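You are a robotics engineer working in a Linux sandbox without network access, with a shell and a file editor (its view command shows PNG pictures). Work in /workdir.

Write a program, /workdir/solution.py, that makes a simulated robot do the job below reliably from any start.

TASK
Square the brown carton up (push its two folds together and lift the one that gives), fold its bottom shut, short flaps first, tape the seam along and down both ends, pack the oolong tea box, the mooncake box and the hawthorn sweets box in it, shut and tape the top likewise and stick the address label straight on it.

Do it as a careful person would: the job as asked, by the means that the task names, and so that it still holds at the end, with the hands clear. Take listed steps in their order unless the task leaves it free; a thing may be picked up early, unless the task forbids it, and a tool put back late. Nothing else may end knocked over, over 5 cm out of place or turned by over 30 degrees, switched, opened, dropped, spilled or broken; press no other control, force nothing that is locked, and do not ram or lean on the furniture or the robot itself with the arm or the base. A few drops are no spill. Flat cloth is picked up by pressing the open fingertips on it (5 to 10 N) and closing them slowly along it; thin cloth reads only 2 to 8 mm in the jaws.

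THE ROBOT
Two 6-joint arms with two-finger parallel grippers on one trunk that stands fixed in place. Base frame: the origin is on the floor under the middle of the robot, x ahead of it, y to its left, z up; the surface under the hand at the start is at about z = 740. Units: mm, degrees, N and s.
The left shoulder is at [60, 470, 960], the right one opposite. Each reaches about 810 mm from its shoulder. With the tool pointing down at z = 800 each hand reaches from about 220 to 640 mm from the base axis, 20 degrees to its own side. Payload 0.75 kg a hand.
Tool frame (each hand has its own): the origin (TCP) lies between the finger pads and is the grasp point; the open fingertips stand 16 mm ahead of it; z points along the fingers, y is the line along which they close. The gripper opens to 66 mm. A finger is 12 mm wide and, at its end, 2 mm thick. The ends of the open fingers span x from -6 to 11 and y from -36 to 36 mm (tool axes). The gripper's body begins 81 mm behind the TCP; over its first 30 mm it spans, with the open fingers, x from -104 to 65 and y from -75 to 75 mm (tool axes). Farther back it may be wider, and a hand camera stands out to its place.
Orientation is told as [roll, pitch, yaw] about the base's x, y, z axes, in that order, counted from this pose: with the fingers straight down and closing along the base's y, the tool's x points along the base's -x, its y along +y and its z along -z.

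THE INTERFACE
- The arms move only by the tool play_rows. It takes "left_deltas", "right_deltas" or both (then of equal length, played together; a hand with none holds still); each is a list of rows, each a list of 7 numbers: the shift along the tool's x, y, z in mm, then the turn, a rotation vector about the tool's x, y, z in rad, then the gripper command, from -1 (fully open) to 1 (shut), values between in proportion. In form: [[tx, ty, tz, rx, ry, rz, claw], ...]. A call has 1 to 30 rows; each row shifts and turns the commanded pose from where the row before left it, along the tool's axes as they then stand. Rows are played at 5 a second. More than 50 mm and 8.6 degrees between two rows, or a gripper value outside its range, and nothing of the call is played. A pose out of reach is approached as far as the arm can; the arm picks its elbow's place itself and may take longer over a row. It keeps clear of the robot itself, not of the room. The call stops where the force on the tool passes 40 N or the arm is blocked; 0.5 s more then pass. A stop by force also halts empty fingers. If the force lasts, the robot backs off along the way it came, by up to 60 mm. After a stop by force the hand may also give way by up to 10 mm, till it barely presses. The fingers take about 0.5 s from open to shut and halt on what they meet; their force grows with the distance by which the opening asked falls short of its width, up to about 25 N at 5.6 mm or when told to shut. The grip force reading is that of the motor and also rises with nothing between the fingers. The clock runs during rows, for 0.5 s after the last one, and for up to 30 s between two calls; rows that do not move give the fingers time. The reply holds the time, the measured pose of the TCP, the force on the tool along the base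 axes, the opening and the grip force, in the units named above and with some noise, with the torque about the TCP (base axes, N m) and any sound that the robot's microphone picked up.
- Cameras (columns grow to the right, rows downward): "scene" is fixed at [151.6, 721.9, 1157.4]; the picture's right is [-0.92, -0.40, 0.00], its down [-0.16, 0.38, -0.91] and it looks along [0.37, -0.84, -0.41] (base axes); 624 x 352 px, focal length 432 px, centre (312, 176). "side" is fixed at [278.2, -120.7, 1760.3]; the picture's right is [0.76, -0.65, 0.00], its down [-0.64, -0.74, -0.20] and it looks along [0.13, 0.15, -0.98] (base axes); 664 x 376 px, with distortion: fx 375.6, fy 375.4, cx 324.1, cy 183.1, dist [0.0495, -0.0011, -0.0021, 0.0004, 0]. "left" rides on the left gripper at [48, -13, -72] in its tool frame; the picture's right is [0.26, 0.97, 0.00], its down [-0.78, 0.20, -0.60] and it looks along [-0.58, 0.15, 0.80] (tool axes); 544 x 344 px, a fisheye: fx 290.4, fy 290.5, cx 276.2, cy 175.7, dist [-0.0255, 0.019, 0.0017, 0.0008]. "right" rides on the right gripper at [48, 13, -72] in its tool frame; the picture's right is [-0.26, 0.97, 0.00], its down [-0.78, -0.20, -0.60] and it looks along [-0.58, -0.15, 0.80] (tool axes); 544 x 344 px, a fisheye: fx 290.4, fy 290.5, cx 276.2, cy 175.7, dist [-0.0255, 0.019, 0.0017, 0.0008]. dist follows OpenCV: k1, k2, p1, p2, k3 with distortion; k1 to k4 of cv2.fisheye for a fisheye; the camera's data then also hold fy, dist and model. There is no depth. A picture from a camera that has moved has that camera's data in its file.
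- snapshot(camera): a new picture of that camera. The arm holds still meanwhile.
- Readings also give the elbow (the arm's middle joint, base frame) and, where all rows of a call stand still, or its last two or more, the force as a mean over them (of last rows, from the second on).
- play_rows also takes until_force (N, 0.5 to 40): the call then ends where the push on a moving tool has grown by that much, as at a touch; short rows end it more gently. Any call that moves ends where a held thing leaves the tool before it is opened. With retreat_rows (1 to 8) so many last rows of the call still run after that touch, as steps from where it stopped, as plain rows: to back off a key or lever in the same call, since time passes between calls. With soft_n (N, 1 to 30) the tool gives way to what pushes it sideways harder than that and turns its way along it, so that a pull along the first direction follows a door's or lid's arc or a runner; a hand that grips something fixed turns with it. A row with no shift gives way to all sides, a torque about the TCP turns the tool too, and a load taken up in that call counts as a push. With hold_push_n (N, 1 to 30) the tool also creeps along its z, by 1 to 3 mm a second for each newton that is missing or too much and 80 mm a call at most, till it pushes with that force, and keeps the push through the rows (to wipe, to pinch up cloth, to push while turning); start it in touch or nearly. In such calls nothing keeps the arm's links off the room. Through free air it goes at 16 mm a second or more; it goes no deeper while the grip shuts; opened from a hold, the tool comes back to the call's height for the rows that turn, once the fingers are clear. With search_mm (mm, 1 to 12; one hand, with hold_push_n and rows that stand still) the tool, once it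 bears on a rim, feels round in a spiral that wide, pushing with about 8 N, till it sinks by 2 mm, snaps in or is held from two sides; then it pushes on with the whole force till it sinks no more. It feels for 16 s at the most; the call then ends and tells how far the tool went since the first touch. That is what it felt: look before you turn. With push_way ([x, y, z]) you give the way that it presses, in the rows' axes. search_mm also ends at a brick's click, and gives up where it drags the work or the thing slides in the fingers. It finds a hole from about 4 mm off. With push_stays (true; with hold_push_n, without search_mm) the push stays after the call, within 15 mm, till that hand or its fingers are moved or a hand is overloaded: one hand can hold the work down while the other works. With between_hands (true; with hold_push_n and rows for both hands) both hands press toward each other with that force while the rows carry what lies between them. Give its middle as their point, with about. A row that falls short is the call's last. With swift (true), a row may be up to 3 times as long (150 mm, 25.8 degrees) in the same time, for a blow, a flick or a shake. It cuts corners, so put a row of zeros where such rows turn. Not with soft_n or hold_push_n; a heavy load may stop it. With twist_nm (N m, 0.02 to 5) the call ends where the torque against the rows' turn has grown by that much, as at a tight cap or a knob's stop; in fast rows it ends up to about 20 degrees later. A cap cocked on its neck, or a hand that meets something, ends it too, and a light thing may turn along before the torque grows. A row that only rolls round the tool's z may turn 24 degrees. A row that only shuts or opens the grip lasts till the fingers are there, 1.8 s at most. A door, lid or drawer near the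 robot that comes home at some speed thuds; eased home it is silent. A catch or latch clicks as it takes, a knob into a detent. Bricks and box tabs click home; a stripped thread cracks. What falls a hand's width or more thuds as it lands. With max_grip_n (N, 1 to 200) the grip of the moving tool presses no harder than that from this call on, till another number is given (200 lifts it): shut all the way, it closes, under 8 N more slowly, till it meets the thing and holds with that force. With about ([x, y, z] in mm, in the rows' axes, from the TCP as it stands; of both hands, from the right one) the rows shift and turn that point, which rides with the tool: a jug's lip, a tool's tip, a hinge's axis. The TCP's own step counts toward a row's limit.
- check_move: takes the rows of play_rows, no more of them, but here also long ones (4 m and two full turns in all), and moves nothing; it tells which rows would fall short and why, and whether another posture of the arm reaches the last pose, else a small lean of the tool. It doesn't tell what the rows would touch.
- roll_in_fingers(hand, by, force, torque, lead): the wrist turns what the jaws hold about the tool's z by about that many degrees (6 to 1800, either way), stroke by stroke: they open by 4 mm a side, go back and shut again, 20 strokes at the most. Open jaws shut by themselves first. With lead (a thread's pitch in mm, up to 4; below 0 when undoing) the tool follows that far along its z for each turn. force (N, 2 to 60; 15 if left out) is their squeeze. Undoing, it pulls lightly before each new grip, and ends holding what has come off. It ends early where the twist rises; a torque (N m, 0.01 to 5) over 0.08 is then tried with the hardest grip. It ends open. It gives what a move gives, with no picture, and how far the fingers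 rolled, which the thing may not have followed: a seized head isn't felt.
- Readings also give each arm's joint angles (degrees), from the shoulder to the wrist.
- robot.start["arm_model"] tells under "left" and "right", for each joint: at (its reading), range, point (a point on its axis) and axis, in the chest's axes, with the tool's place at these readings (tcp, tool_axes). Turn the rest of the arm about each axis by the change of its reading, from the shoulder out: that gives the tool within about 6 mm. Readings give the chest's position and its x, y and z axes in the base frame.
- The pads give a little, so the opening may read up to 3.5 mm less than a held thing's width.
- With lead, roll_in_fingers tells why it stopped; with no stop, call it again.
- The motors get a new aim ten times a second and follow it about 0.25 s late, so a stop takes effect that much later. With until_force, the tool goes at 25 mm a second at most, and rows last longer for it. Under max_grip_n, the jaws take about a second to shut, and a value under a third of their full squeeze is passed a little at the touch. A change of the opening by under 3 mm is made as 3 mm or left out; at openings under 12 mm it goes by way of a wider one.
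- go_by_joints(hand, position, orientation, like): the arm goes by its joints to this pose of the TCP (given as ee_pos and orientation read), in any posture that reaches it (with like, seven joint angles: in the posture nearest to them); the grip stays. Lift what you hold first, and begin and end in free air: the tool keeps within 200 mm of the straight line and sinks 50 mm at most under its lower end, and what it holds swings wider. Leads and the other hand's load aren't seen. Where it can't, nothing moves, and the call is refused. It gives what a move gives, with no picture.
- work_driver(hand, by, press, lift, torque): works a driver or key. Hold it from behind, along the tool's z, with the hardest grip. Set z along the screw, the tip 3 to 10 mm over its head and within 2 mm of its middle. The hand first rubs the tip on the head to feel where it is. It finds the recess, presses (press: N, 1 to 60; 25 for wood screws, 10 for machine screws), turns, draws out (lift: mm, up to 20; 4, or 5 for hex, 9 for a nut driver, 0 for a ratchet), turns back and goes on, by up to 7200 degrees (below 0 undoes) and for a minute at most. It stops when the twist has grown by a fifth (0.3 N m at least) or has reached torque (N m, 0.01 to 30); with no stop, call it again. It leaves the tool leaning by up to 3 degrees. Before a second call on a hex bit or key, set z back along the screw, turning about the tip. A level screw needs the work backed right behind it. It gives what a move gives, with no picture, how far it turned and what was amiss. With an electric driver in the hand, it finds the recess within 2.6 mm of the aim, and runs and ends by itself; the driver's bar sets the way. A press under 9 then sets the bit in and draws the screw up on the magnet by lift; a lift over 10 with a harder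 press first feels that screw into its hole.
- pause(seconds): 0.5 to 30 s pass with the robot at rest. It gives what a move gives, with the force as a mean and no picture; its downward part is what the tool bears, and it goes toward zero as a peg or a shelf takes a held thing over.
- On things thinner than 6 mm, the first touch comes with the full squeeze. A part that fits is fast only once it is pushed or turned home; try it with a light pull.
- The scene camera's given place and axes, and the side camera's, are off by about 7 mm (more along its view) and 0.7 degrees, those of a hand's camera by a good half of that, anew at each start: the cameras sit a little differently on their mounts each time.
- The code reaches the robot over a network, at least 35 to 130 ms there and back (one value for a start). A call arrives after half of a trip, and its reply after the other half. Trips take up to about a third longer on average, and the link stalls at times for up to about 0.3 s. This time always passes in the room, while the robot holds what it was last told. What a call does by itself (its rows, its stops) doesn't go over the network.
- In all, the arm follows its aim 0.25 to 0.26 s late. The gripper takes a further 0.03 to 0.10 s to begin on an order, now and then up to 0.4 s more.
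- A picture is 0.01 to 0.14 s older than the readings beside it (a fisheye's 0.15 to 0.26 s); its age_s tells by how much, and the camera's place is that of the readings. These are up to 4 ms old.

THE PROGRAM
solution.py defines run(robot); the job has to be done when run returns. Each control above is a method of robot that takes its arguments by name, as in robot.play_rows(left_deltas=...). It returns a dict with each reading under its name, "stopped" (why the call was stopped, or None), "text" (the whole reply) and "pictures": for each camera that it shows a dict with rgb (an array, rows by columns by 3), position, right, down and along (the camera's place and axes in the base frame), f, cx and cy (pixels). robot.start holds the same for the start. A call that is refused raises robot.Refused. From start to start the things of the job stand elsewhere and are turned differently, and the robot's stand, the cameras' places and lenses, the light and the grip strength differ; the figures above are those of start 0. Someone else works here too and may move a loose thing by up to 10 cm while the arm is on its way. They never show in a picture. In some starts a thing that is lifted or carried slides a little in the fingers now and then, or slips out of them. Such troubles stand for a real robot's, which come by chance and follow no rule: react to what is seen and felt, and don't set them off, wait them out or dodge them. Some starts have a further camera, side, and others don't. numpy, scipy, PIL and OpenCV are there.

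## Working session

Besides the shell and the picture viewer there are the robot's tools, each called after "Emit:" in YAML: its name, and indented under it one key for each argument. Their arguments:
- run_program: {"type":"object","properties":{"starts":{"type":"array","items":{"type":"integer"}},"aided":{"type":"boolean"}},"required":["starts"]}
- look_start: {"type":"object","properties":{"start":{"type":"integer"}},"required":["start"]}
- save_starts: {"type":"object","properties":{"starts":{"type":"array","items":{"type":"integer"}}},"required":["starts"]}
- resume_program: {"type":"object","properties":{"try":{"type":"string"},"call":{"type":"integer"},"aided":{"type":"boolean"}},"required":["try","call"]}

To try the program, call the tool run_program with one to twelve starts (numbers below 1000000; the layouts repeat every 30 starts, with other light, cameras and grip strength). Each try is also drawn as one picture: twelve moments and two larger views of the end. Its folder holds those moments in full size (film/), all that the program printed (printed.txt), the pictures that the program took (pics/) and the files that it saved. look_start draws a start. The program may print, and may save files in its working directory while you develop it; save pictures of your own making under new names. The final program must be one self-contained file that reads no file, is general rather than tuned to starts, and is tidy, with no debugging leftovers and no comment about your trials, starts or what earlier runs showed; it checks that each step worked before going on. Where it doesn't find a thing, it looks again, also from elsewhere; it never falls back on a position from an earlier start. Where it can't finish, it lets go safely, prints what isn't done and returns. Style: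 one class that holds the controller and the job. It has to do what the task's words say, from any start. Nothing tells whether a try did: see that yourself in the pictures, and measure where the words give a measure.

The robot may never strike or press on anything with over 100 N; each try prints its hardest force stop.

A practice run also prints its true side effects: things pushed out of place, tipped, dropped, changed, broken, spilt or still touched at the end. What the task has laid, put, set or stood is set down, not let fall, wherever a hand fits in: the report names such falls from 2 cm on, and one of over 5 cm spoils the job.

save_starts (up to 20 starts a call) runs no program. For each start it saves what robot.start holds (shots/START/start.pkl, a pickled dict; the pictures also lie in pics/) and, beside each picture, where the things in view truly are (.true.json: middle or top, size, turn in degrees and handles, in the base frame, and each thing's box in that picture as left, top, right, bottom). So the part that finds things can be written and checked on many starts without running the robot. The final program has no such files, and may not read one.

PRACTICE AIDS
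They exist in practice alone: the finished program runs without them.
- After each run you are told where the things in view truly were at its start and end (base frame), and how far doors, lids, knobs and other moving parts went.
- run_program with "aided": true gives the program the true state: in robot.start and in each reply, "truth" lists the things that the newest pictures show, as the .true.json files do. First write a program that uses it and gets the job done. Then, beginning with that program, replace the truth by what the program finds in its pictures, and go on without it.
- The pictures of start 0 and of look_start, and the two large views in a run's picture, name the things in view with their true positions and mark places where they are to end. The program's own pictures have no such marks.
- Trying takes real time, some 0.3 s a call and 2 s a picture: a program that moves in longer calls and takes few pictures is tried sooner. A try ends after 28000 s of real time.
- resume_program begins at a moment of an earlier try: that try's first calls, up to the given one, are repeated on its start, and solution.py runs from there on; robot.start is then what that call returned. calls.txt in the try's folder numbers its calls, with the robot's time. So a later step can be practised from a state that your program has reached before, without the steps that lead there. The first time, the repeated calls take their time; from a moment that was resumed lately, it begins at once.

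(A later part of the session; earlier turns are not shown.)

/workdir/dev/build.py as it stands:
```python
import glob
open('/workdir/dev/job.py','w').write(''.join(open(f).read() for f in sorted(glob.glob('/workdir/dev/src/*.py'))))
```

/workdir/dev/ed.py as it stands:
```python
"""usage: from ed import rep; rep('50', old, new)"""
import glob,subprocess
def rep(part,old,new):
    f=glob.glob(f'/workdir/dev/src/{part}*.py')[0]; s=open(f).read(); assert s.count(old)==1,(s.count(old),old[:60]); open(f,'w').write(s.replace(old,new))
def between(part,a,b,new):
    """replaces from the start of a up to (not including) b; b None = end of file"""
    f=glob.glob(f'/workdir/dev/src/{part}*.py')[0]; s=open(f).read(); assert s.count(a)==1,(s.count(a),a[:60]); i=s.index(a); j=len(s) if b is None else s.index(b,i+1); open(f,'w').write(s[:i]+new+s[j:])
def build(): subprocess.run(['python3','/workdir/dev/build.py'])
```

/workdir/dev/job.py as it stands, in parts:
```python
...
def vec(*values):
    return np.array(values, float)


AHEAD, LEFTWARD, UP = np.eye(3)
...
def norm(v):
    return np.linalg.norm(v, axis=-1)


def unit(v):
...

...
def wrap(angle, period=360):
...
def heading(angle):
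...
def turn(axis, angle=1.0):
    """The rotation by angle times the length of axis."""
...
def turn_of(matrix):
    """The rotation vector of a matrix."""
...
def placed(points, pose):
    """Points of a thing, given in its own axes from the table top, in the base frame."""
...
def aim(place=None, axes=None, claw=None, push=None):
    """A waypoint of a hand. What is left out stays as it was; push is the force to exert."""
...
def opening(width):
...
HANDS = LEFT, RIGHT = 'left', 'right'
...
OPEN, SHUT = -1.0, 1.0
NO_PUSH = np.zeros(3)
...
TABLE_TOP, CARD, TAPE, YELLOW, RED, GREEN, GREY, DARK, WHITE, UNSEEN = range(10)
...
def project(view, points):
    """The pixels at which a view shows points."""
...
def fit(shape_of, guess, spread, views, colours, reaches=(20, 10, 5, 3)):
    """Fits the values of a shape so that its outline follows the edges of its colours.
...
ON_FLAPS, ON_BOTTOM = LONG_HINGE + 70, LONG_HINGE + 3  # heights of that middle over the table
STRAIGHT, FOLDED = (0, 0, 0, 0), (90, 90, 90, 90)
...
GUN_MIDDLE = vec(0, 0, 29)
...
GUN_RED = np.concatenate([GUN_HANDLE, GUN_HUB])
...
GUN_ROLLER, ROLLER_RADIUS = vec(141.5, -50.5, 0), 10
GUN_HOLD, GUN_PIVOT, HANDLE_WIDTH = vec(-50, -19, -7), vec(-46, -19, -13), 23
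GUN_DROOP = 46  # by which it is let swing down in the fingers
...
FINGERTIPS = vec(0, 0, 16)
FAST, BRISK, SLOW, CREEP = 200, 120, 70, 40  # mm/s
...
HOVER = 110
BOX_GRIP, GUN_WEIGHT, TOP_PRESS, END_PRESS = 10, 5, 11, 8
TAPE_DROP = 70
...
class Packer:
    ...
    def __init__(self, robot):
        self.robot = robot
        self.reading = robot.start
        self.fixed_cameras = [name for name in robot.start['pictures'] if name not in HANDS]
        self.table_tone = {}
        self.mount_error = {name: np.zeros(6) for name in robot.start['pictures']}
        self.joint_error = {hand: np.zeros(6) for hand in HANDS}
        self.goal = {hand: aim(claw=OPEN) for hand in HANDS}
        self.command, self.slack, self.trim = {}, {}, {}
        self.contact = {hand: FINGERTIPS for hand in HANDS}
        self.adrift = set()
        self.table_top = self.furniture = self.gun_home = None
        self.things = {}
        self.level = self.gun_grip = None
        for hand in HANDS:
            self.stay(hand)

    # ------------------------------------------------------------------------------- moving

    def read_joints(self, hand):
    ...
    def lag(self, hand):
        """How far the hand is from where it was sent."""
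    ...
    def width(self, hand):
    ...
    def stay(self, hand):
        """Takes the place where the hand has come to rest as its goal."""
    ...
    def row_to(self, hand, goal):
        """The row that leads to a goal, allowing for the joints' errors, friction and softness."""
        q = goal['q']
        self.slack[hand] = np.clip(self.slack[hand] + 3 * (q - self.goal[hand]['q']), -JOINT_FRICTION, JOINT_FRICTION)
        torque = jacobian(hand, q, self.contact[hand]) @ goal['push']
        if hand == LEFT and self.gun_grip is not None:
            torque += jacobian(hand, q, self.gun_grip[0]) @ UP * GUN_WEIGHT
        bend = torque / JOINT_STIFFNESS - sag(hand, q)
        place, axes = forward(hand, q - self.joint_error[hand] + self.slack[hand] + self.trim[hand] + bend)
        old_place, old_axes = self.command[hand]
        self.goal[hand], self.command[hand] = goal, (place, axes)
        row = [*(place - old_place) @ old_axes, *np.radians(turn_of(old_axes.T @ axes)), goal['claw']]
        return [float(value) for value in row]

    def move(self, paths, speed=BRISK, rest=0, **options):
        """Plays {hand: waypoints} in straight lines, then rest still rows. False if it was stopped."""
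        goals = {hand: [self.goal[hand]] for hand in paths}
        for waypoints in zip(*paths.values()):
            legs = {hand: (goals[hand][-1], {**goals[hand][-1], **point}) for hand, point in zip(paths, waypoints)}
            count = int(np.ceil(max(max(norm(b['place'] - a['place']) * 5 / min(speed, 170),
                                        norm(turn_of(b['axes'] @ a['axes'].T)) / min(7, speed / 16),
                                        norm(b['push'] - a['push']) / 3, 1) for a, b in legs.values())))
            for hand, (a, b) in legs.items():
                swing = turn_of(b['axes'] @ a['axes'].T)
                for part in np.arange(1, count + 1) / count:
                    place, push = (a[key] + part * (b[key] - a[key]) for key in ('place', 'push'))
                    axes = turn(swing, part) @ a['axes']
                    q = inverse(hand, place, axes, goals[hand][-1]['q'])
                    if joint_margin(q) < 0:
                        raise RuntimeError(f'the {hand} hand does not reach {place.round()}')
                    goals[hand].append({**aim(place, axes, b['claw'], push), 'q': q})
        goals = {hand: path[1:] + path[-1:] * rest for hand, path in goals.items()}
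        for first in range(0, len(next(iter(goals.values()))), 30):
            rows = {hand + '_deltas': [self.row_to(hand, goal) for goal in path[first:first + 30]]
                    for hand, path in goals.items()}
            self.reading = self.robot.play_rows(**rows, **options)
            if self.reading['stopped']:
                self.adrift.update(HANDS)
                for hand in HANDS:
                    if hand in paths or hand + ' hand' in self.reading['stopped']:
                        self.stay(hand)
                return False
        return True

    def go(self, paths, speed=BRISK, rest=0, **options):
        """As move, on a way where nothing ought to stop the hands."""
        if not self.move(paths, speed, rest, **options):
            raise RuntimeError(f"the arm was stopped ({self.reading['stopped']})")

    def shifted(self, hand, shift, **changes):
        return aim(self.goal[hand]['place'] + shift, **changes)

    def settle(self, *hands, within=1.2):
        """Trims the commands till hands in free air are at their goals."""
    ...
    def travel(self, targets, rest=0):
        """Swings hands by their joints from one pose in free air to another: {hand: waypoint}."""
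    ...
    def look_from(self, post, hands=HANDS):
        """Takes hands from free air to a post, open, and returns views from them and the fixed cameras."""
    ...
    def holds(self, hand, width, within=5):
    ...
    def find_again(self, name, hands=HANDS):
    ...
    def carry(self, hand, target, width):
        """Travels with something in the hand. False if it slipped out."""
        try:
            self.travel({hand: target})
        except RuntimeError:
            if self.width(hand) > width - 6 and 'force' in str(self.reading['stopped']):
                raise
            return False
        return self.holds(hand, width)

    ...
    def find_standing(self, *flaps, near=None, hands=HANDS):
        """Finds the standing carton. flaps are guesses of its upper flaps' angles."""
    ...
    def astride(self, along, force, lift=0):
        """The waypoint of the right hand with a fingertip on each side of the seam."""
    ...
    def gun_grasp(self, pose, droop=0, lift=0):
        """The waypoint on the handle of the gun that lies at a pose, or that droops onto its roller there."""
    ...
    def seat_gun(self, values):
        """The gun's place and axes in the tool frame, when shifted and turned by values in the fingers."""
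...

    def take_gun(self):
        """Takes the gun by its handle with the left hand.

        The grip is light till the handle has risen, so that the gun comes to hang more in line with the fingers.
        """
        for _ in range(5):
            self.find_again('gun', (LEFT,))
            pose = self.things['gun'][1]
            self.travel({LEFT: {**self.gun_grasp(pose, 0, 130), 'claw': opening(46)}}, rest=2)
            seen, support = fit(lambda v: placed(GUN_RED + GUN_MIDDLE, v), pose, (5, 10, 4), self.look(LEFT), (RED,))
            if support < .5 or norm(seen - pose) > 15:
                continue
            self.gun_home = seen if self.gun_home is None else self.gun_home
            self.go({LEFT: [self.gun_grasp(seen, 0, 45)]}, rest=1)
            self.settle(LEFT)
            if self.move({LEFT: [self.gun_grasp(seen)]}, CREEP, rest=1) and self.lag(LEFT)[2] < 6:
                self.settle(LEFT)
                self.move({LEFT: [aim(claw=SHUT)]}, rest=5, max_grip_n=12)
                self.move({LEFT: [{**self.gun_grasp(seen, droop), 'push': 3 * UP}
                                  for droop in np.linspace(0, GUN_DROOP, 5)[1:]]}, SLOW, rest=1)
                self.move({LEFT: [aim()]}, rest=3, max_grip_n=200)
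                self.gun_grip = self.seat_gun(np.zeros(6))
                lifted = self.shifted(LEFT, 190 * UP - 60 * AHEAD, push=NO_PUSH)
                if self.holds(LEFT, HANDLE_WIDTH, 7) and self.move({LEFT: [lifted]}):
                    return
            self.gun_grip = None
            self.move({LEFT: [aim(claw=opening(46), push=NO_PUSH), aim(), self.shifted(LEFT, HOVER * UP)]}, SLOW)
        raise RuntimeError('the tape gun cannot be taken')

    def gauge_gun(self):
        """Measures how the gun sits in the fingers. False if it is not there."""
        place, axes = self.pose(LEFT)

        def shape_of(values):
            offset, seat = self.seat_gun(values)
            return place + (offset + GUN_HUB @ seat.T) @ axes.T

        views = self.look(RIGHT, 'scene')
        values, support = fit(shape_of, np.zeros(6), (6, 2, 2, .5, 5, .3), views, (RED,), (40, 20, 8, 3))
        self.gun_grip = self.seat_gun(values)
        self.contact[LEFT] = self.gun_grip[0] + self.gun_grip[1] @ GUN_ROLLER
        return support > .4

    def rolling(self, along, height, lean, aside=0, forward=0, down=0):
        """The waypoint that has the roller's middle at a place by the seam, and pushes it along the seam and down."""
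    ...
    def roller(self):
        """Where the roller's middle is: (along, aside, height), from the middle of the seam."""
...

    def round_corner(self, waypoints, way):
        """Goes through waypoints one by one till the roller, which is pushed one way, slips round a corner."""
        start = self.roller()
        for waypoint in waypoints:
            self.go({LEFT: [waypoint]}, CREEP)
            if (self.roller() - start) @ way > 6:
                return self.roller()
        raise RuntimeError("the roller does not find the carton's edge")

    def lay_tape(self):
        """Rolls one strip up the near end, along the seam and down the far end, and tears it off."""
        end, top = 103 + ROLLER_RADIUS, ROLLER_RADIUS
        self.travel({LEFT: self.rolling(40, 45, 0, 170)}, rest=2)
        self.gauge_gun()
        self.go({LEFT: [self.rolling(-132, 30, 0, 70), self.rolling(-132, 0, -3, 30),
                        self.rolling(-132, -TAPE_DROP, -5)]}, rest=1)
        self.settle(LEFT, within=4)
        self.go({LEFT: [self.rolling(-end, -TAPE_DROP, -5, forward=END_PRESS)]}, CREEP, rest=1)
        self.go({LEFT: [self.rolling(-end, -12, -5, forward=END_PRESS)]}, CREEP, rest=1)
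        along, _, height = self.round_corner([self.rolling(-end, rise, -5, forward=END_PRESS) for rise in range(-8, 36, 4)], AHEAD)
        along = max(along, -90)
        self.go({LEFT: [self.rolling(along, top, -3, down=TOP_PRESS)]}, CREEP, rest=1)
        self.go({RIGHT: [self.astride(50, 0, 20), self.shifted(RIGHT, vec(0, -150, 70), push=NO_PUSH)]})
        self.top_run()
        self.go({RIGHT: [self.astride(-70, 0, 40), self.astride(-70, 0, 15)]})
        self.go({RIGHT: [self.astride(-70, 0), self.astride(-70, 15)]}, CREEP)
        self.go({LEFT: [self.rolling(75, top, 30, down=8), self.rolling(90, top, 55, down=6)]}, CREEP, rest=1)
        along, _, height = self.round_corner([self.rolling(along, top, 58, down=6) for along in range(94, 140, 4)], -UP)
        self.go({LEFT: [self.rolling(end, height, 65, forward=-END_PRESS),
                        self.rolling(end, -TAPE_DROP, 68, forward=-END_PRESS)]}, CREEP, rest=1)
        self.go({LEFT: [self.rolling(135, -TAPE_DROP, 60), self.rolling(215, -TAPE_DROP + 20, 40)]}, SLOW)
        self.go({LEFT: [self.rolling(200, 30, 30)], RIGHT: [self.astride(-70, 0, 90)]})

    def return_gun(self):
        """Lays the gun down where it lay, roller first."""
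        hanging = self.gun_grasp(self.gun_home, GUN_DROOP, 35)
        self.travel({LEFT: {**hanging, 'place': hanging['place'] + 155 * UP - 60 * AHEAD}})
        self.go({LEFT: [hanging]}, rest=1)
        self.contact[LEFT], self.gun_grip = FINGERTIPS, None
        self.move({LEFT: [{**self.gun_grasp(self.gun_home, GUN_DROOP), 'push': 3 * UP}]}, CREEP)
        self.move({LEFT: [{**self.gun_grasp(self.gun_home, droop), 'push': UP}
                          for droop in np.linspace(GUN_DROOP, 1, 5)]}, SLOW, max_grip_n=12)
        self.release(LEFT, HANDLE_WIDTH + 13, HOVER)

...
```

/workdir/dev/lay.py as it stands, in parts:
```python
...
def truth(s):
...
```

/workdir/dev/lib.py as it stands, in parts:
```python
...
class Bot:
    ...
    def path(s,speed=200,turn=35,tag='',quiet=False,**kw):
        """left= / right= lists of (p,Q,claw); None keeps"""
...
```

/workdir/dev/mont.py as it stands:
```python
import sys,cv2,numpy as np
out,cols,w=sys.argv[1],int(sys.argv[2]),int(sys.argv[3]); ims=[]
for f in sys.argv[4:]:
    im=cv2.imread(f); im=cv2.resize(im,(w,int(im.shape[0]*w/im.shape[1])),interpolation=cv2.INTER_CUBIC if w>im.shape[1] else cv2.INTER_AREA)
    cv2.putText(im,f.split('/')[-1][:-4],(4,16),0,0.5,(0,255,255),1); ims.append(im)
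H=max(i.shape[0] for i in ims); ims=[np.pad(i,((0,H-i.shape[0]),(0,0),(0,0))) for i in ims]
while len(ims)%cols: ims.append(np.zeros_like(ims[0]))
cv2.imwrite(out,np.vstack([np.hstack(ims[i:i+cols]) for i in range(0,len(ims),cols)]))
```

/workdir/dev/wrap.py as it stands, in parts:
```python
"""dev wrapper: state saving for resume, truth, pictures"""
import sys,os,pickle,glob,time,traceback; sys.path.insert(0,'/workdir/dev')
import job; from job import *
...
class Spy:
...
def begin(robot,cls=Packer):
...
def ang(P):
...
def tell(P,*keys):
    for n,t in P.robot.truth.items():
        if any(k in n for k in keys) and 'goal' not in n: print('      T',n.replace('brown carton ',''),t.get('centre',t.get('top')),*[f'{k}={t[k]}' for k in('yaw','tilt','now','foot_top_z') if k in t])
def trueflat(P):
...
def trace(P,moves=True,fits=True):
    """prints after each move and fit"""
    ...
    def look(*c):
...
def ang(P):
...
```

View /workdir/v/a.png

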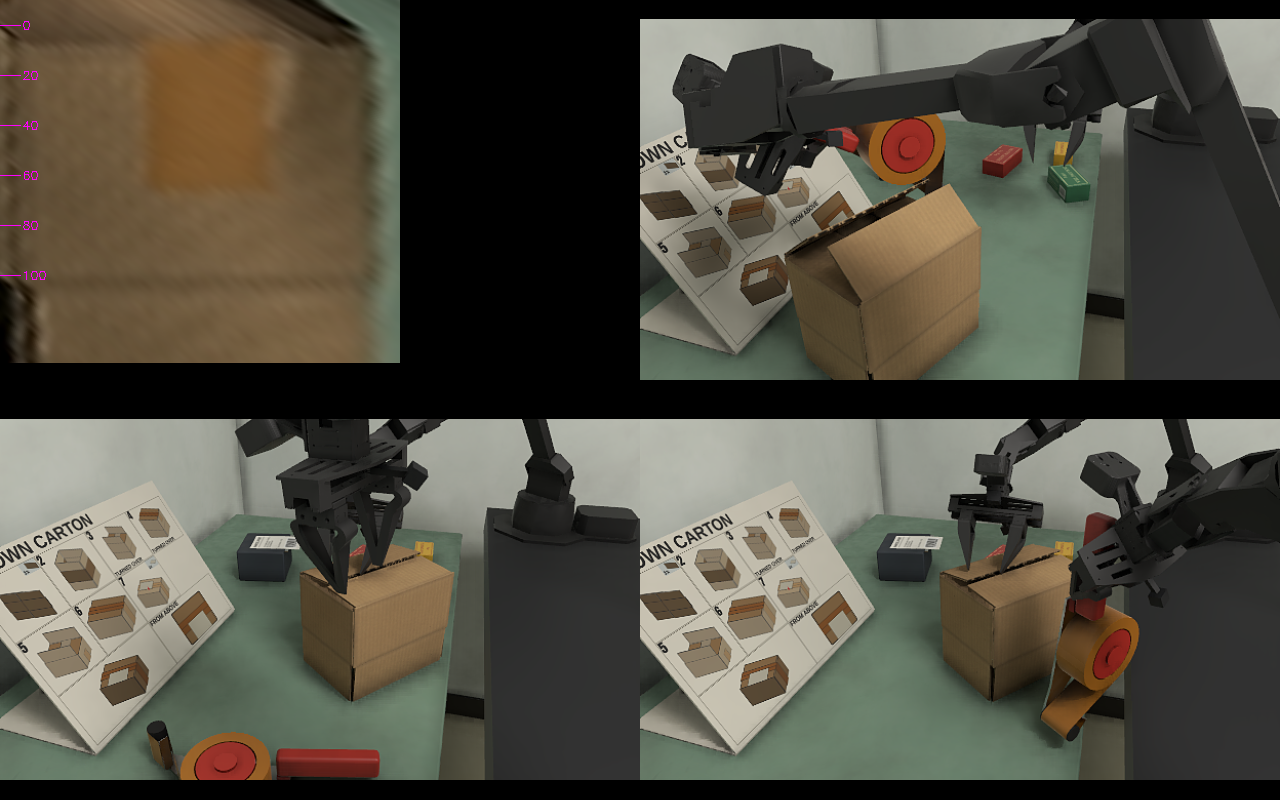

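```bash
cd /workdir; python3 - <<'E'
import sys; sys.path.insert(0,'dev')
from ed import *
rep('30',"TOP_PRESS, END_PRESS = 10, 5, 11, 8","TOP_PRESS, END_PRESS = 10, 5, 12, 13")
rep('30',"""        self.goal[hand], self.command[hand] = goal, (place, axes)
        row = [*(place - old_place) @ old_axes, *np.radians(turn_of(old_axes.T @ axes)), goal['claw']]
        return [float(value) for value in row]
""","""        step = np.r_[(place - old_place) @ old_axes, turn_of(old_axes.T @ axes)]
        step /= max(1, norm(step[:3]) / 49, norm(step[3:]) / 8.4)
        self.goal[hand], self.command[hand] = goal, (old_place + old_axes @ step[:3], old_axes @ turn(step[3:]))
        return [*step[:3].tolist(), *np.radians(step[3:]).tolist(), float(goal['claw'])]
""")
rep('30',"""            if self.reading['stopped']:
                self.adrift.update(HANDS)
                for hand in HANDS:
                    if hand in paths or hand + ' hand' in self.reading['stopped']:
                        self.stay(hand)
                return False
        return True
""","""            if self.reading['stopped']:
                self.take_stop(paths)
                return False
        return True

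    def take_stop(self, moving):
        \"\"\"A stop leaves both hands where they are. One that was only holding something down presses again.\"\"\"
        reason = self.reading['stopped']
        holding = {hand: [goal] for hand, goal in self.goal.items()
                   if hand not in moving and hand + ' hand' not in reason and goal['push'].any()}
        for hand in HANDS:
            self.stay(hand)
        if holding:
            self.move(holding, CREEP)
        self.stop_reason = reason
""")
rep('30',"""            raise RuntimeError(f"the arm was stopped ({self.reading['stopped']})")

    def shifted""","""            raise RuntimeError(f'the arm was stopped ({self.stop_reason})')

    def shifted""")
rep('30',"""        self.stay(hand)
        if self.reading['stopped']:
            raise RuntimeError(f"the arm was stopped ({self.reading['stopped']})")
""","""        if self.reading['stopped']:
            self.take_stop((hand,))
            raise RuntimeError(f'the arm was stopped ({self.stop_reason})')
        self.stay(hand)
""")
rep('30',"self.level = self.gun_grip = None","self.level = self.gun_grip = self.stop_reason = None")
rep('40',"'force' in str(self.reading['stopped'])","'force' in str(self.stop_reason)")
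rep('60',"""                self.gun_grip = self.seat_gun(np.zeros(6))
                lifted""","""                self.hold_gun(np.zeros(6))
                lifted""")
rep('60',"""            self.gun_grip = None
            self.move""","""            self.contact[LEFT], self.gun_grip = FINGERTIPS, None
            self.move""")
rep('60',"""        self.gun_grip = self.seat_gun(values)
        self.contact[LEFT] = self.gun_grip[0] + self.gun_grip[1] @ GUN_ROLLER
""","""        self.hold_gun(values)
""")
rep('60',"""    def take_gun(self):""","""    def hold_gun(self, values):
        offset, seat = self.gun_grip = self.seat_gun(values)
        self.contact[LEFT] = offset + seat @ GUN_ROLLER

    def take_gun(self):""")
between('60',"    def round_corner(","    def return_gun(self):",'''    def round_corner(self, waypoints, way):
        """Goes through waypoints one by one till the roller, which is pushed one way, slips round a corner."""
        track = [self.roller()]
        for waypoint in waypoints:
            self.go({LEFT: [waypoint]}, CREEP)
            track.append(self.roller())
            if (track[-1] - track[max(0, len(track) - 3)]) @ way > 9:
                break
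        return track[-1]

    def lay_tape(self):
        """Rolls one strip up the near end, along the seam and down the far end, and tears it off."""
        end, top = 103 + ROLLER_RADIUS, ROLLER_RADIUS
        self.travel({LEFT: self.rolling(40, 45, 0, 170)}, rest=2)
        self.gauge_gun()
        self.go({LEFT: [self.rolling(-132, 30, 0, 70), self.rolling(-132, 0, -3, 30),
                        self.rolling(-132, 8 - TAPE_DROP, -5)]}, rest=1)
        self.go({LEFT: [self.rolling(-end, 8 - TAPE_DROP, -5, forward=END_PRESS)]}, CREEP, rest=1)
        self.go({LEFT: [self.rolling(-end, -12, -5, forward=END_PRESS)]}, CREEP, rest=1)
        self.round_corner([self.rolling(-end, rise, -5, forward=END_PRESS) for rise in range(-8, 30, 4)], AHEAD)
        self.go({LEFT: [self.rolling(-70, top, -3, down=TOP_PRESS)]}, CREEP, rest=1)
        self.go({RIGHT: [self.astride(50, 0, 20), self.shifted(RIGHT, vec(0, -150, 70), push=NO_PUSH)]})
        self.top_run()
        self.go({RIGHT: [self.astride(-70, 0, 40), self.astride(-70, 0, 15)]})
        self.go({RIGHT: [self.astride(-70, 0), self.astride(-70, 15)]}, CREEP)
        self.go({LEFT: [self.rolling(75, top, 30, down=10), self.rolling(90, top, 50, down=9)]}, CREEP, rest=1)
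        _, _, height = self.round_corner([self.rolling(along, top, 55, down=9) for along in range(94, 140, 4)], -UP)
        self.go({LEFT: [self.rolling(end, height, 68, forward=-END_PRESS),
                        self.rolling(end, -TAPE_DROP, 72, forward=-END_PRESS)]}, CREEP, rest=1)
        self.go({LEFT: [self.rolling(135, -TAPE_DROP, 60), self.rolling(215, -TAPE_DROP + 20, 40)]}, SLOW)
        self.go({LEFT: [self.rolling(200, 30, 30)], RIGHT: [self.astride(-70, 0, 90)]})

''')
build()
E
cat >> dev/wrap.py <<'E'
def gun(P):
    t=P.robot.truth.get('red tape gun'); c=P.robot.truth.get('brown carton')
    if not t: return
    s='      T gun '
    if P.gun_grip is not None and c:
        p,Q=P.pose(LEFT); m=p+Q@P.gun_grip[0]; G=Q@P.gun_grip[1]
        h=vec(*t['handles'][0])-t['centre']; hm=G@vec(-93.7,-19,0); Gt=turn(np.cross(unit(hm),unit(h)),57.3)@G
        R=turn(UP,P.things['carton'][1][2]); a=P.things['carton'][1][2]; a=a+wrap(c['yaw']-a,180); Rt=turn(UP,a)
        side=np.sign((vec(*c['centre'])-placed(0*UP,P.things['carton'][1]))@R[:,1]); mid=vec(*c['centre'])-71.5*side*Rt[:,1]+UP*54
        s+='true-model %s rot %s roller %s true %s'%(((t['centre']-m)@G).round(),(turn_of(G.T@Gt))[1:].round(),P.roller().round(),((t['centre']+Gt@GUN_ROLLER-mid)@Rt).round())
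    else: s+='%d %d %d y%d t%d'%(*t['centre'],t['yaw'],t.get('tilt',0))
    print(s)
def strip(views,pose,level,name,extra=()):
    """the seam unrolled, one row a view"""
    u,a=np.meshgrid(np.arange(-205,205,.4),np.arange(60,-60,-.8))
    pts=placed(np.dstack([np.clip(u,-103,103),a,level+ON_BOTTOM-np.maximum(0,np.abs(u)-103)]),pose); rows=[]
    for v in views:
        px=project(v,pts).astype(np.float32); im=cv2.remap(v['rgb'][...,::-1],px[...,0],px[...,1],cv2.INTER_CUBIC)
        e=(v['eye']-placed(0*UP,pose))@heading(pose[2]); im[(np.abs(u)>103)&(e*np.sign(u)<110)]=0
        for x in(-153,-103,103,153): cv2.line(im,(int((x+205)/.4),0),(int((x+205)/.4),15),(255,0,255))
        cv2.putText(im,v['camera'],(5,30),0,.5,(255,255,255)); rows.append(im)
    cv2.imwrite(name,np.vstack(rows))
E
cat > solution.py <<'E'
import sys; sys.path.insert(0,'/workdir/dev')
from wrap import *
def run(robot):
    P=begin(robot); trace(P,True); P.extra=lambda:(ang(P),gun(P)); self=P
    def top_run():
        self.go({LEFT: [self.rolling(-40, 10, 0, down=12)]}, CREEP)
        self.go({LEFT: [self.rolling(-40, 20, 0),self.rolling(-10, 20, 0),self.rolling(-10, 10, 0,down=12)]}, CREEP)
        self.go({LEFT: [self.rolling(60, 10, 5, down=12)]}, CREEP)
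    P.top_run=top_run
    try:
        P.verbose=False; self.find_standing(FOLDED, hands=(LEFT,)); self.take_gun(); P.verbose=True
        self.lay_tape()
        P.verbose=False; self.return_gun(); gun(P)
        pose=self.find_standing(FOLDED)
        strip(P.look(*HANDS,'scene')+P.look_from(ELSEWHERE[0])[:2],pose,P.level,'strip.png')
    except Exception as e: print('FAIL',repr(e))
    print('\n'*3000)
E
```

```text
(no output)
```

Emit:
resume_program:
  try: "053_start7"
  call: 168
  aided: true

```text
start 7: the program ran to its end; ended at 405 s after 86 calls; force stops 0; side effects: none; picture: runs/060_start7/film.png
truly, at the start (base frame, mm): brown carton middle [420.0, 109.0, 742.0], turned -88.0 degrees; oolong tea box middle [336.0, -268.0, 760.0], turned 60.0 degrees; brown carton inside top [375.0, 107.0, 813.0], turned -88.0 degrees; mooncake box middle [459.0, -354.0, 758.0], turned 76.0 degrees; hawthorn sweets box middle [320.0, -436.0, 756.0], turned -87.0 degrees; address label middle [651.0, -282.0, 815.0], turned -79.0 degrees; brown carton left bottom flap middle [336.0, 135.0, 748.0], turned to 0.0 degrees (shut 90.0, open 0.0); brown carton front bottom flap middle [334.0, 105.0, 742.0], turned to 0.0 degrees (shut 90.0, open 0.0); brown carton left wall middle [419.0, 139.0, 748.0], turned to 2.0 degrees (shut 90.0, open 0.0); brown carton back bottom flap middle [339.0, -35.0, 751.0], turned to 0.0 degrees (shut 90.0, open 0.0); brown carton back wall middle [426.0, -31.0, 751.0], turned to 178.0 degrees (shut 90.0, open 0.0); brown carton right bottom flap middle [345.0, -65.0, 744.0], turned to -0.0 degrees (shut 90.0, open 0.0); brown carton left top flap middle [501.0, 142.0, 748.0], turned to 0.0 degrees (shut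 90.0, open 0.0); brown carton front top flap middle [506.0, 112.0, 742.0], turned to 0.0 degrees (shut 90.0, open 0.0); brown carton right wall middle [427.0, -62.0, 744.0], turned to 2.0 degrees (shut 90.0, open 0.0); brown carton back top flap middle [512.0, -28.0, 751.0], turned to 0.0 degrees (shut 90.0, open 0.0)
truly, at the end (base frame, mm): brown carton middle [309.0, 63.0, 861.0], turned -131.0 degrees; oolong tea box middle [294.0, -269.0, 760.0], turned 119.0 degrees; brown carton inside top [364.0, 16.0, 906.0], turned -131.0 degrees; mooncake box middle [459.0, -354.0, 758.0], turned 76.0 degrees; hawthorn sweets box middle [320.0, -436.0, 756.0], turned -87.0 degrees; address label middle [651.0, -282.0, 815.0], turned -79.0 degrees; brown carton left bottom flap middle [405.0, 65.0, 908.0], turned to 90.0 degrees (shut 90.0, open 0.0); brown carton left wall middle [429.0, 92.0, 861.0], turned to 88.4 degrees (shut 90.0, open 0.0); brown carton back bottom flap middle [389.0, -11.0, 912.0], turned to 90.3 degrees (shut 90.0, open 0.0); brown carton front bottom flap middle [337.0, 39.0, 912.0], turned to 90.3 degrees (shut 90.0, open 0.0); brown carton right bottom flap middle [320.0, -36.0, 908.0], turned to 90.1 degrees (shut 90.0, open 0.0); brown carton back wall middle [416.0, -34.0, 861.0], turned to 91.6 degrees (shut 90.0, open 0.0); brown carton right wall middle [296.0, -63.0, 861.0], turned to 88.4 degrees (shut 90.0, open 0.0); brown carton left top flap middle [429.0, 92.0, 779.0], turned to -0.0 degrees (shut 90.0, open 0.0); brown carton back top flap middle [416.0, -34.0, 775.0], turned to 0.5 degrees (shut 90.0, open 0.0); red tape gun middle [440.0, 355.0, 769.0], turned 12.0 degrees
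truly, parts that move: brown carton left bottom flap turns from 90 (shut) to 0 (open) degrees: 0 at the start, 0 to 90.2 on the way, 90 at the end; brown carton front bottom flap turns from 90 (shut) to 0 (open) degrees: 0 at the start, 0 to 90.4 on the way, 90.3 at the end; brown carton left wall turns from 90 (shut) to 0 (open) degrees: 2 at the start, 2 to 88.7 on the way, 88.4 at the end; brown carton back bottom flap turns from 90 (shut) to 0 (open) degrees: 0 at the start, 0 to 90.3 on the way, 90.3 at the end; brown carton back wall turns from 90 (shut) to 0 (open) degrees: 178 at the start, 91.3 to 178 on the way, 91.6 at the end; brown carton right bottom flap turns from 90 (shut) to 0 (open) degrees: -0 at the start, -0 to 90.2 on the way, 90.1 at the end; brown carton left top flap turns from 90 (shut) to 0 (open) degrees: 0 at the start, 0 to 0 on the way, -0 at the end; brown carton front top flap turns from 90 (shut) to 0 (open) degrees: 0 at the start, 0 to 6.2 on the way, 1.3 at the end
```

```bash
cd /workdir; dev/p.sh
```

```text
 fit find_carton [363.8 16.9 49.4 90. 90. 90. 90. ] 0.80
 fit find_gun [436.5 355.3 12.5] 0.68
 fit take_gun [438.3 355.1 11.7] 0.85
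 !!#186 ['stopped in row 7 (left hand): the held thing left the tool; the commanded pose is now the measured one']
 fit find_gun [443. 345.8 11.3] 0.67
 fit take_gun [444.6 346. 10.6] 0.85
 #208 lay_tape:1390 l 250 124 1155 lag 0 -2 0 F 2 -4 -1 w 21.8 T 307 67 861 y-129 t90 kb=88 fb=90 ft=4 lb=89 lw=88 rb=89 T gun true-model [ 0. -5. -2.] rot [ 1. -1.] roller [ 38. 169. 45.] true [ 46. 159. 46.]
 fit gauge_gun [ 4.5 0.1 -1.1 -2. 1.9 0. ] 0.83
 #211 lay_tape:1392 l 255 -126 1049 lag 1 1 0 F -2 9 -6 w 21.8 T gun true-model [-7. -6. -0.] rot [-2. -0.] roller [-131. 1. -62.] true [-128. 6. -54.]
 #212 lay_tape:1394 l 284 -106 1039 lag 17 7 -9 F -2 -15 -2 w 23.7 T gun true-model [-8. -0. -1.] rot [-1. 6.] roller [-95. -4. -71.] true [-114. -4. -69.]
 !!#213 ['heard: rip']
 #213 lay_tape:1395 l 288 -103 1100 lag 21 10 1 F -7 4 -9 w 24.0 T gun true-model [-9. 1. -0.] rot [-2. 8.] roller [-91. -7. -11.] true [-115. -5. -9.]
 #214 round_corner:1381 l 288 -103 1105 lag 21 10 2 F -7 5 -9 w 24.0 T gun true-model [-9. 1. -0.] rot [-2. 8.] roller [-91. -7. -6.] true [-115. -5. -4.]
 !!#215 ['heard: rip']
 #215 round_corner:1381 l 289 -101 1112 lag 23 12 5 F -6 4 -4 w 24.0 T gun true-model [-8. 1. -0.] rot [-2. 8.] roller [-88. -8. 2.] true [-111. -7. 3.]
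 #216 round_corner:1381 l 291 -100 1115 lag 24 13 5 F -5 6 -7 w 24.0 T gun true-model [-8. 2. -0.] rot [-2. 8.] roller [-85. -8. 6.] true [-110. -7. 6.]
 #217 round_corner:1381 l 296 -97 1120 lag 30 16 6 F -2 11 -9 w 22.1 T 307 67 861 y-129 t90 kb=89 fb=90 ft=4 lb=89 lw=88 rb=89 T gun true-model [-3. -7. 0.] rot [-0. -2.] roller [-74. -11. 12.] true [-66. -12. 18.]
 !!#218 ['heard: rip']
 #218 lay_tape:1397 l 301 -75 1118 lag 2 0 -4 F 2 -8 8 w 21.8 T 307 67 861 y-129 t90 kb=90 fb=90 ft=4 lb=90 lw=88 rb=90 T gun true-model [-2. -7. 0.] rot [ 0. -1.] roller [-65. -1. 7.] true [-58. -3. 11.]
 !!#219 ['heard: rip']
 #219 lay_tape:1398 r 406 -106 1010 lag 1 0 9 F 4 3 0 w 50.6 T 309 66 861 y-129 t90 kb=90 fb=90 ft=4 lb=90 lw=88 rb=90 T gun true-model [-4. -6. -2.] rot [ 0. -0.] roller [-75. 3. 8.] true [-72. 1. 12.]
 !!#220 ['heard: rip']
 #220 top_run:6 l 324 -45 1122 lag -1 -1 -2 F 1 -7 9 w 21.8 T gun true-model [-3. -5. -0.] rot [-1. -1.] roller [-41. 2. 8.] true [-37. 2. 11.]
 !!#221 ['heard: rip']
 #221 top_run:7 l 346 -21 1122 lag 1 0 -2 F 2 -6 9 w 21.8 T gun true-model [-3. -6. -0.] rot [-1. -1.] roller [-9. 0. 8.] true [-4. -0. 12.]
 !!#222 ['heard: rip, rip']
 #222 top_run:8 l 399 44 1124 lag -3 -1 -2 F 3 -5 9 w 21.8 T gun true-model [-3. -5. 0.] rot [ 0. -1.] roller [57. 3. 8.] true [61. -1. 11.]
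 #223 lay_tape:1400 r 318 -43 957 lag -1 1 11 F 1 2 2 w 50.6
 #224 lay_tape:1401 r 315 -43 931 lag -3 1 1 F 4 6 9 w 49.9 T 309 66 861 y-129 t90 kb=90 fb=90 lb=90 lw=88 rb=90 T gun true-model [-3. -5. 1.] rot [ 0. -1.] roller [57. 3. 8.] true [62. -0. 11.]
 !!#225 ['heard: rip, rip']
 #225 lay_tape:1402 l 515 178 1073 lag -2 0 -4 F -6 0 1 w 21.8 T gun true-model [-4. -0. 2.] rot [-1. 1.] roller [89. 3. 6.] true [87. 3. 9.]
 #226 round_corner:1381 l 527 192 1061 lag -1 0 -4 F -5 0 1 w 21.8 T gun true-model [-4. -0. 1.] rot [-0. 1.] roller [94. 3. 6.] true [92. 0. 9.]
 #227 round_corner:1381 l 529 195 1060 lag -1 1 -5 F -6 0 2 w 21.8 T gun true-model [-4. -0. 2.] rot [-1. 0.] roller [98. 3. 6.] true [97. 3. 9.]
 #228 round_corner:1381 l 533 199 1060 lag 0 2 -5 F -5 1 0 w 21.8 T gun true-model [-4. 0. 1.] rot [-1. 1.] roller [103. 2. 5.] true [100. 0. 9.]
 #229 round_corner:1381 l 537 205 1051 lag 1 4 -14 F -6 2 -4 w 21.8 T gun true-model [-3. -2. 1.] rot [-1. -1.] roller [116. 4. -10.] true [118. 2. -10.]
 !!#230 ['heard: rip, rip']
 #230 lay_tape:1404 l 556 222 942 lag -6 -10 6 F 3 7 0 w 23.0 T 311 64 861 y-131 t90 kb=90 fb=90 lb=90 lw=88 rb=90 T gun true-model [-1. -5. 0.] rot [-0. -7.] roller [102. 1. -66.] true [116. 2. -84.]
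 !!#231 ['heard: snap']
 #231 lay_tape:1406 l 582 253 1030 lag 2 1 -8 F 0 0 -6 w 23.0 T 310 64 862 y-131 t90 kb=90 fb=90 lb=90 lw=88 rb=90 T gun true-model [-1. -7. 1.] rot [ 0. -7.] roller [217. -0. -57.] true [240. 2. -67.]
 #232 lay_tape:1407 l 551 218 1127 lag 1 1 -6 F 1 0 -7 w 23.0 || r 319 -42 1027 lag 1 1 7 F 0 -1 -4 w 50.6 T 309 63 861 y-131 t90 kb=90 fb=90 lb=90 lw=88 rb=90 T gun true-model [-2. -8. 1.] rot [ 0. -6.] roller [202. 2. 24.] true [227. 4. 19.] T gun 440 355 76
 fit find_carton [362.2 12.2 49.1 90. 90. 90. 90. ] 0.86
```

View /workdir/runs/060_start7/strip.png

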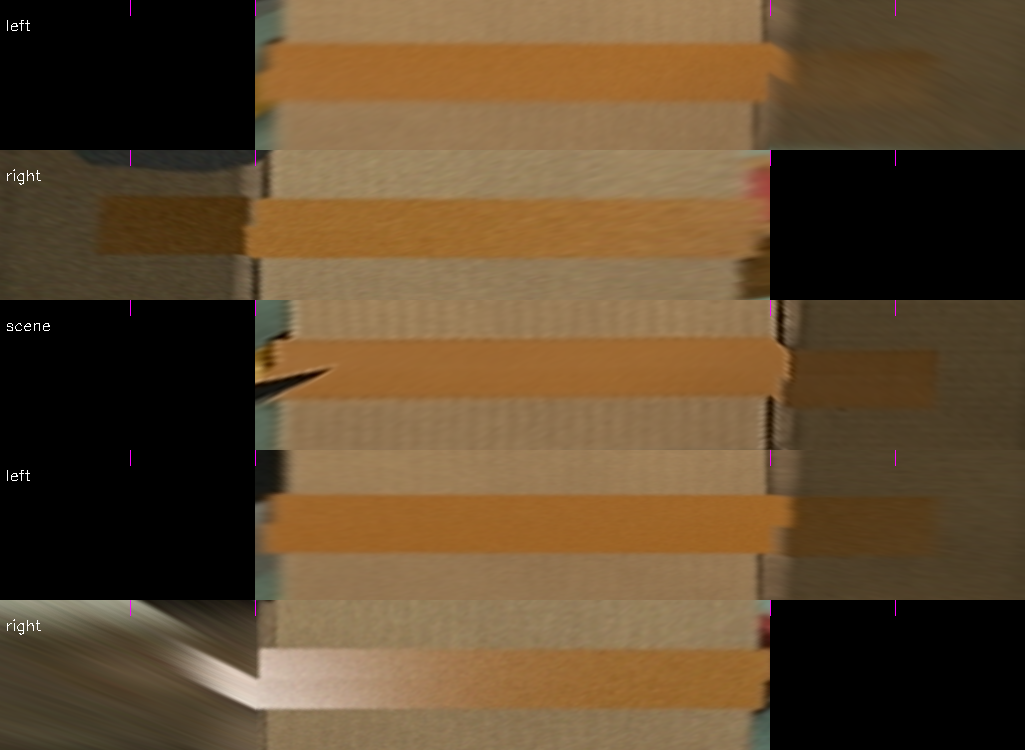

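```bash
cd /workdir; sed -n '/^ *18[0-9]/p' runs/060_start7/calls.txt | cut -c1-150; ls runs/060_start7/*.pkl
```

```text
180 280.1 s play_rows
181 282.1 s play_rows
182 283.1 s play_rows
183 284.0 s play_rows
184 285.0 s play_rows
185 288.2 s play_rows
186 291.1 s play_rows
187 292.7 s play_rows
188 294.0 s play_rows
189 297.0 s play_rows
runs/060_start7/views172.pkl
runs/060_start7/views176.pkl
runs/060_start7/views178.pkl
runs/060_start7/views194.pkl
runs/060_start7/views196.pkl
runs/060_start7/views210.pkl
runs/060_start7/views246.pkl
runs/060_start7/views249.pkl
runs/060_start7/views254.pkl
```

```bash
cd /workdir; cat > solution.py <<'E'
import sys; sys.path.insert(0,'/workdir/dev')
from wrap import *
def run(robot):
    P=begin(robot); trace(P,False,False); self=P
    def rel(tag):
        t=P.robot.truth['red tape gun']; p,Q=P.pose(LEFT); h=vec(*t['handles'][0]); c=vec(*t['centre'])
        x=unit(c-h-19*Q[:,1]*np.sign((c-h)@Q[:,1])); z=unit(np.cross(x,Q[:,1])); z*=np.sign(z[2])
        print('  ',tag,'w %.1f f %.1f'%(P.width(LEFT),P.reading['left_gripper_force']),'tcp in gun x %.0f z %.0f'%((p-c)@x,(p-c)@z),'droop %.0f'%np.degrees(np.arcsin(-x[2])),'lag',P.lag(LEFT).round(),'foot',t['foot_top_z'][0],P.reading['left_wrist_force'])
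    try:
      for force,stepwise in ((12,0),(12,1),(12,0),(18,0),(200,1),(200,0)):
        print('force',force)
        self.find_again('gun', (LEFT,))
        pose = self.things['gun'][1]
        self.travel({LEFT: {**self.gun_grasp(pose, 0, 130), 'claw': opening(46)}}, rest=2)
        seen, support = fit(lambda v: placed(GUN_RED + GUN_MIDDLE, v), pose, (5, 10, 4), self.look(LEFT), (RED,))
        self.gun_home = seen if self.gun_home is None else self.gun_home
        self.go({LEFT: [self.gun_grasp(seen, 0, 45)]}, rest=1)
        self.settle(LEFT)
        self.move({LEFT: [self.gun_grasp(seen)]}, CREEP, rest=1); self.settle(LEFT)
        self.move({LEFT: [aim(claw=SHUT)]}, rest=5, max_grip_n=force); rel('shut')
        W=[{**self.gun_grasp(seen, droop), 'push': 3 * UP} for droop in np.linspace(0, GUN_DROOP, 5)[1:]]
        for w in ([[w] for w in W] if stepwise else [W]):
            ok=self.move({LEFT: w}, SLOW, rest=1); rel('droop')
            if not ok: break
        self.move({LEFT: [aim()]}, rest=3, max_grip_n=200); rel('firm')
        if self.holds(LEFT, HANDLE_WIDTH, 7):
            self.hold_gun(np.zeros(6))
            self.move({LEFT: [self.shifted(LEFT, 190 * UP - 60 * AHEAD, push=NO_PUSH)]}); rel('up')
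            self.return_gun()
        else: self.move({LEFT: [aim(claw=opening(46), push=NO_PUSH), aim(), self.shifted(LEFT, HOVER * UP)]}, SLOW)
        gun(P)
    except Exception as e: print('FAIL',repr(e))
    print('\n'*3000)
E
```

```text
(no output)
```

Emit:
resume_program:
  try: "053_start7"
  call: 168
  aided: true

```text
start 7: the program ran to its end; ended at 338 s after 43 calls; force stops 0; side effects: parcel back bottom is still touched; parcel front bottom is still touched; pc gun is still touched; picture: runs/061_start7/film.png
truly, at the start (base frame, mm): brown carton middle [420.0, 109.0, 742.0], turned -88.0 degrees; oolong tea box middle [336.0, -268.0, 760.0], turned 60.0 degrees; brown carton inside top [375.0, 107.0, 813.0], turned -88.0 degrees; mooncake box middle [459.0, -354.0, 758.0], turned 76.0 degrees; hawthorn sweets box middle [320.0, -436.0, 756.0], turned -87.0 degrees; address label middle [651.0, -282.0, 815.0], turned -79.0 degrees; brown carton left bottom flap middle [336.0, 135.0, 748.0], turned to 0.0 degrees (shut 90.0, open 0.0); brown carton front bottom flap middle [334.0, 105.0, 742.0], turned to 0.0 degrees (shut 90.0, open 0.0); brown carton left wall middle [419.0, 139.0, 748.0], turned to 2.0 degrees (shut 90.0, open 0.0); brown carton back bottom flap middle [339.0, -35.0, 751.0], turned to 0.0 degrees (shut 90.0, open 0.0); brown carton back wall middle [426.0, -31.0, 751.0], turned to 178.0 degrees (shut 90.0, open 0.0); brown carton right bottom flap middle [345.0, -65.0, 744.0], turned to -0.0 degrees (shut 90.0, open 0.0); brown carton left top flap middle [501.0, 142.0, 748.0], turned to 0.0 degrees (shut 90.0, open 0.0); brown carton front top flap middle [506.0, 112.0, 742.0], turned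 to 0.0 degrees (shut 90.0, open 0.0); brown carton right wall middle [427.0, -62.0, 744.0], turned to 2.0 degrees (shut 90.0, open 0.0); brown carton back top flap middle [512.0, -28.0, 751.0], turned to 0.0 degrees (shut 90.0, open 0.0)
truly, at the end (base frame, mm): brown carton middle [307.0, 67.0, 861.0], turned -129.0 degrees; oolong tea box middle [294.0, -269.0, 760.0], turned 119.0 degrees; brown carton inside top [362.0, 22.0, 906.0], turned -129.0 degrees; mooncake box middle [459.0, -354.0, 758.0], turned 76.0 degrees; hawthorn sweets box middle [320.0, -436.0, 756.0], turned -87.0 degrees; address label middle [651.0, -282.0, 815.0], turned -79.0 degrees; brown carton left bottom flap middle [402.0, 72.0, 908.0], turned to 89.6 degrees (shut 90.0, open 0.0); brown carton back bottom flap middle [388.0, -5.0, 915.0], turned to 84.9 degrees (shut 90.0, open 0.0); brown carton front bottom flap middle [334.0, 44.0, 913.0], turned to 88.1 degrees (shut 90.0, open 0.0); brown carton left wall middle [425.0, 99.0, 861.0], turned to 88.2 degrees (shut 90.0, open 0.0); brown carton back wall middle [416.0, -27.0, 861.0], turned to 91.8 degrees (shut 90.0, open 0.0); brown carton right bottom flap middle [320.0, -32.0, 909.0], turned to 89.5 degrees (shut 90.0, open 0.0); brown carton right wall middle [297.0, -59.0, 861.0], turned to 88.2 degrees (shut 90.0, open 0.0); brown carton left top flap middle [425.0, 99.0, 779.0], turned to -0.0 degrees (shut 90.0, open 0.0); brown carton back top flap middle [417.0, -28.0, 775.0], turned to -1.8 degrees (shut 90.0, open 0.0); brown carton front top flap middle [309.0, 65.0, 775.0], turned to 3.9 degrees (shut 90.0, open 0.0)
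truly, parts that move: brown carton left bottom flap turns from 90 (shut) to 0 (open) degrees: 0 at the start, 0 to 90.2 on the way, 89.6 at the end; brown carton front bottom flap turns from 90 (shut) to 0 (open) degrees: 0 at the start, 0 to 90.3 on the way, 88.1 at the end; brown carton left wall turns from 90 (shut) to 0 (open) degrees: 2 at the start, 2 to 88.7 on the way, 88.2 at the end; brown carton back bottom flap turns from 90 (shut) to 0 (open) degrees: 0 at the start, 0 to 89.5 on the way, 84.9 at the end; brown carton back wall turns from 90 (shut) to 0 (open) degrees: 178 at the start, 91.3 to 178 on the way, 91.8 at the end; brown carton right bottom flap turns from 90 (shut) to 0 (open) degrees: -0 at the start, -0 to 90.2 on the way, 89.5 at the end; brown carton left top flap turns from 90 (shut) to 0 (open) degrees: 0 at the start, 0 to 0 on the way, -0 at the end; brown carton front top flap turns from 90 (shut) to 0 (open) degrees: 0 at the start, 0 to 6.2 on the way, 3.9 at the end
```

```bash
cd /workdir; dev/p.sh
```

```text
force 12
 shut w 21.8 f 11.0 tcp in gun x -48 z -8 droop 0 lag [-1. 2. -1.] foot 740.0 [-0.9, 0.3, 1.9]
 droop w 22.1 f 10.6 tcp in gun x -54 z -12 droop 45 lag [-0. 1. 1.] foot 732.0 [-5.9, 1.3, -2.6]
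 firm w 21.8 f 25.6 tcp in gun x -55 z -12 droop 45 lag [-0. 1. 1.] foot 732.0 [-5.2, 0.8, -4.3]
 up w 21.8 f 26.3 tcp in gun x -55 z -12 droop 48 lag [ 2. 2. -2.] foot 912.0 [0.9, 0.2, -6.8] T gun 438 357 769 y12 t0
force 12
 shut w 22.1 f 10.6 tcp in gun x -48 z -7 droop 0 lag [-0. 1. -0.] foot 740.0 [-0.4, 1.0, 5.1]
 droop w 22.1 f 10.6 tcp in gun x -49 z -7 droop 11 lag [-1. 3. -1.] foot 735.0 [-0.3, -0.1, -6.6]
 droop w 22.1 f 11.2 tcp in gun x -52 z -9 droop 23 lag [-1. 1. -1.] foot 733.0 [-1.8, -0.5, -6.3]
 droop w 22.1 f 11.0 tcp in gun x -53 z -10 droop 34 lag [-1. 3. -1.] foot 732.0 [-0.1, 0.0, -5.9]
 droop w 22.1 f 11.4 tcp in gun x -54 z -12 droop 46 lag [2. 1. 3.] foot 733.0 [-5.8, 1.1, -2.9]
 firm w 21.8 f 26.9 tcp in gun x -55 z -12 droop 45 lag [3. 1. 3.] foot 733.0 [-4.5, 0.5, -2.3]
 up w 13.1 f 0.1 tcp in gun x -234 z 78 droop 45 lag [-0. 3. 4.] foot 733.0 [-0.1, 0.7, -1.9]
 !!#210 ['heard: thud', 'stopped in row 1 (left hand): the held thing left the tool; the commanded pose is now the measured one']
FAIL RuntimeError('the arm was stopped (stopped in row 1 (left hand): the held thing left the tool; the commanded pose is now the measured one)')
```

```bash
cd /workdir; ls runs/061_start7/film; tail -12 runs/061_start7/calls.txt; python3 dev/mont.py v/a.png 2 640 $(ls runs/061_start7/film/* | tail -4)
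```

```text
00_263s.png
01_268s.png
02_268s.png
03_284s.png
04_284s.png
05_299s.png
06_299s.png
07_311s.png
08_311s.png
09_327s.png
10_327s.png
11_338s.png
200 319.7 s play_rows
201 321.7 s play_rows
202 322.6 s play_rows
203 325.8 s play_rows
204 327.2 s play_rows
205 328.6 s play_rows
206 329.9 s play_rows
207 331.3 s play_rows
208 332.7 s play_rows
209 335.0 s play_rows
210 336.0 s play_rows
211 337.6 s play_rows
```

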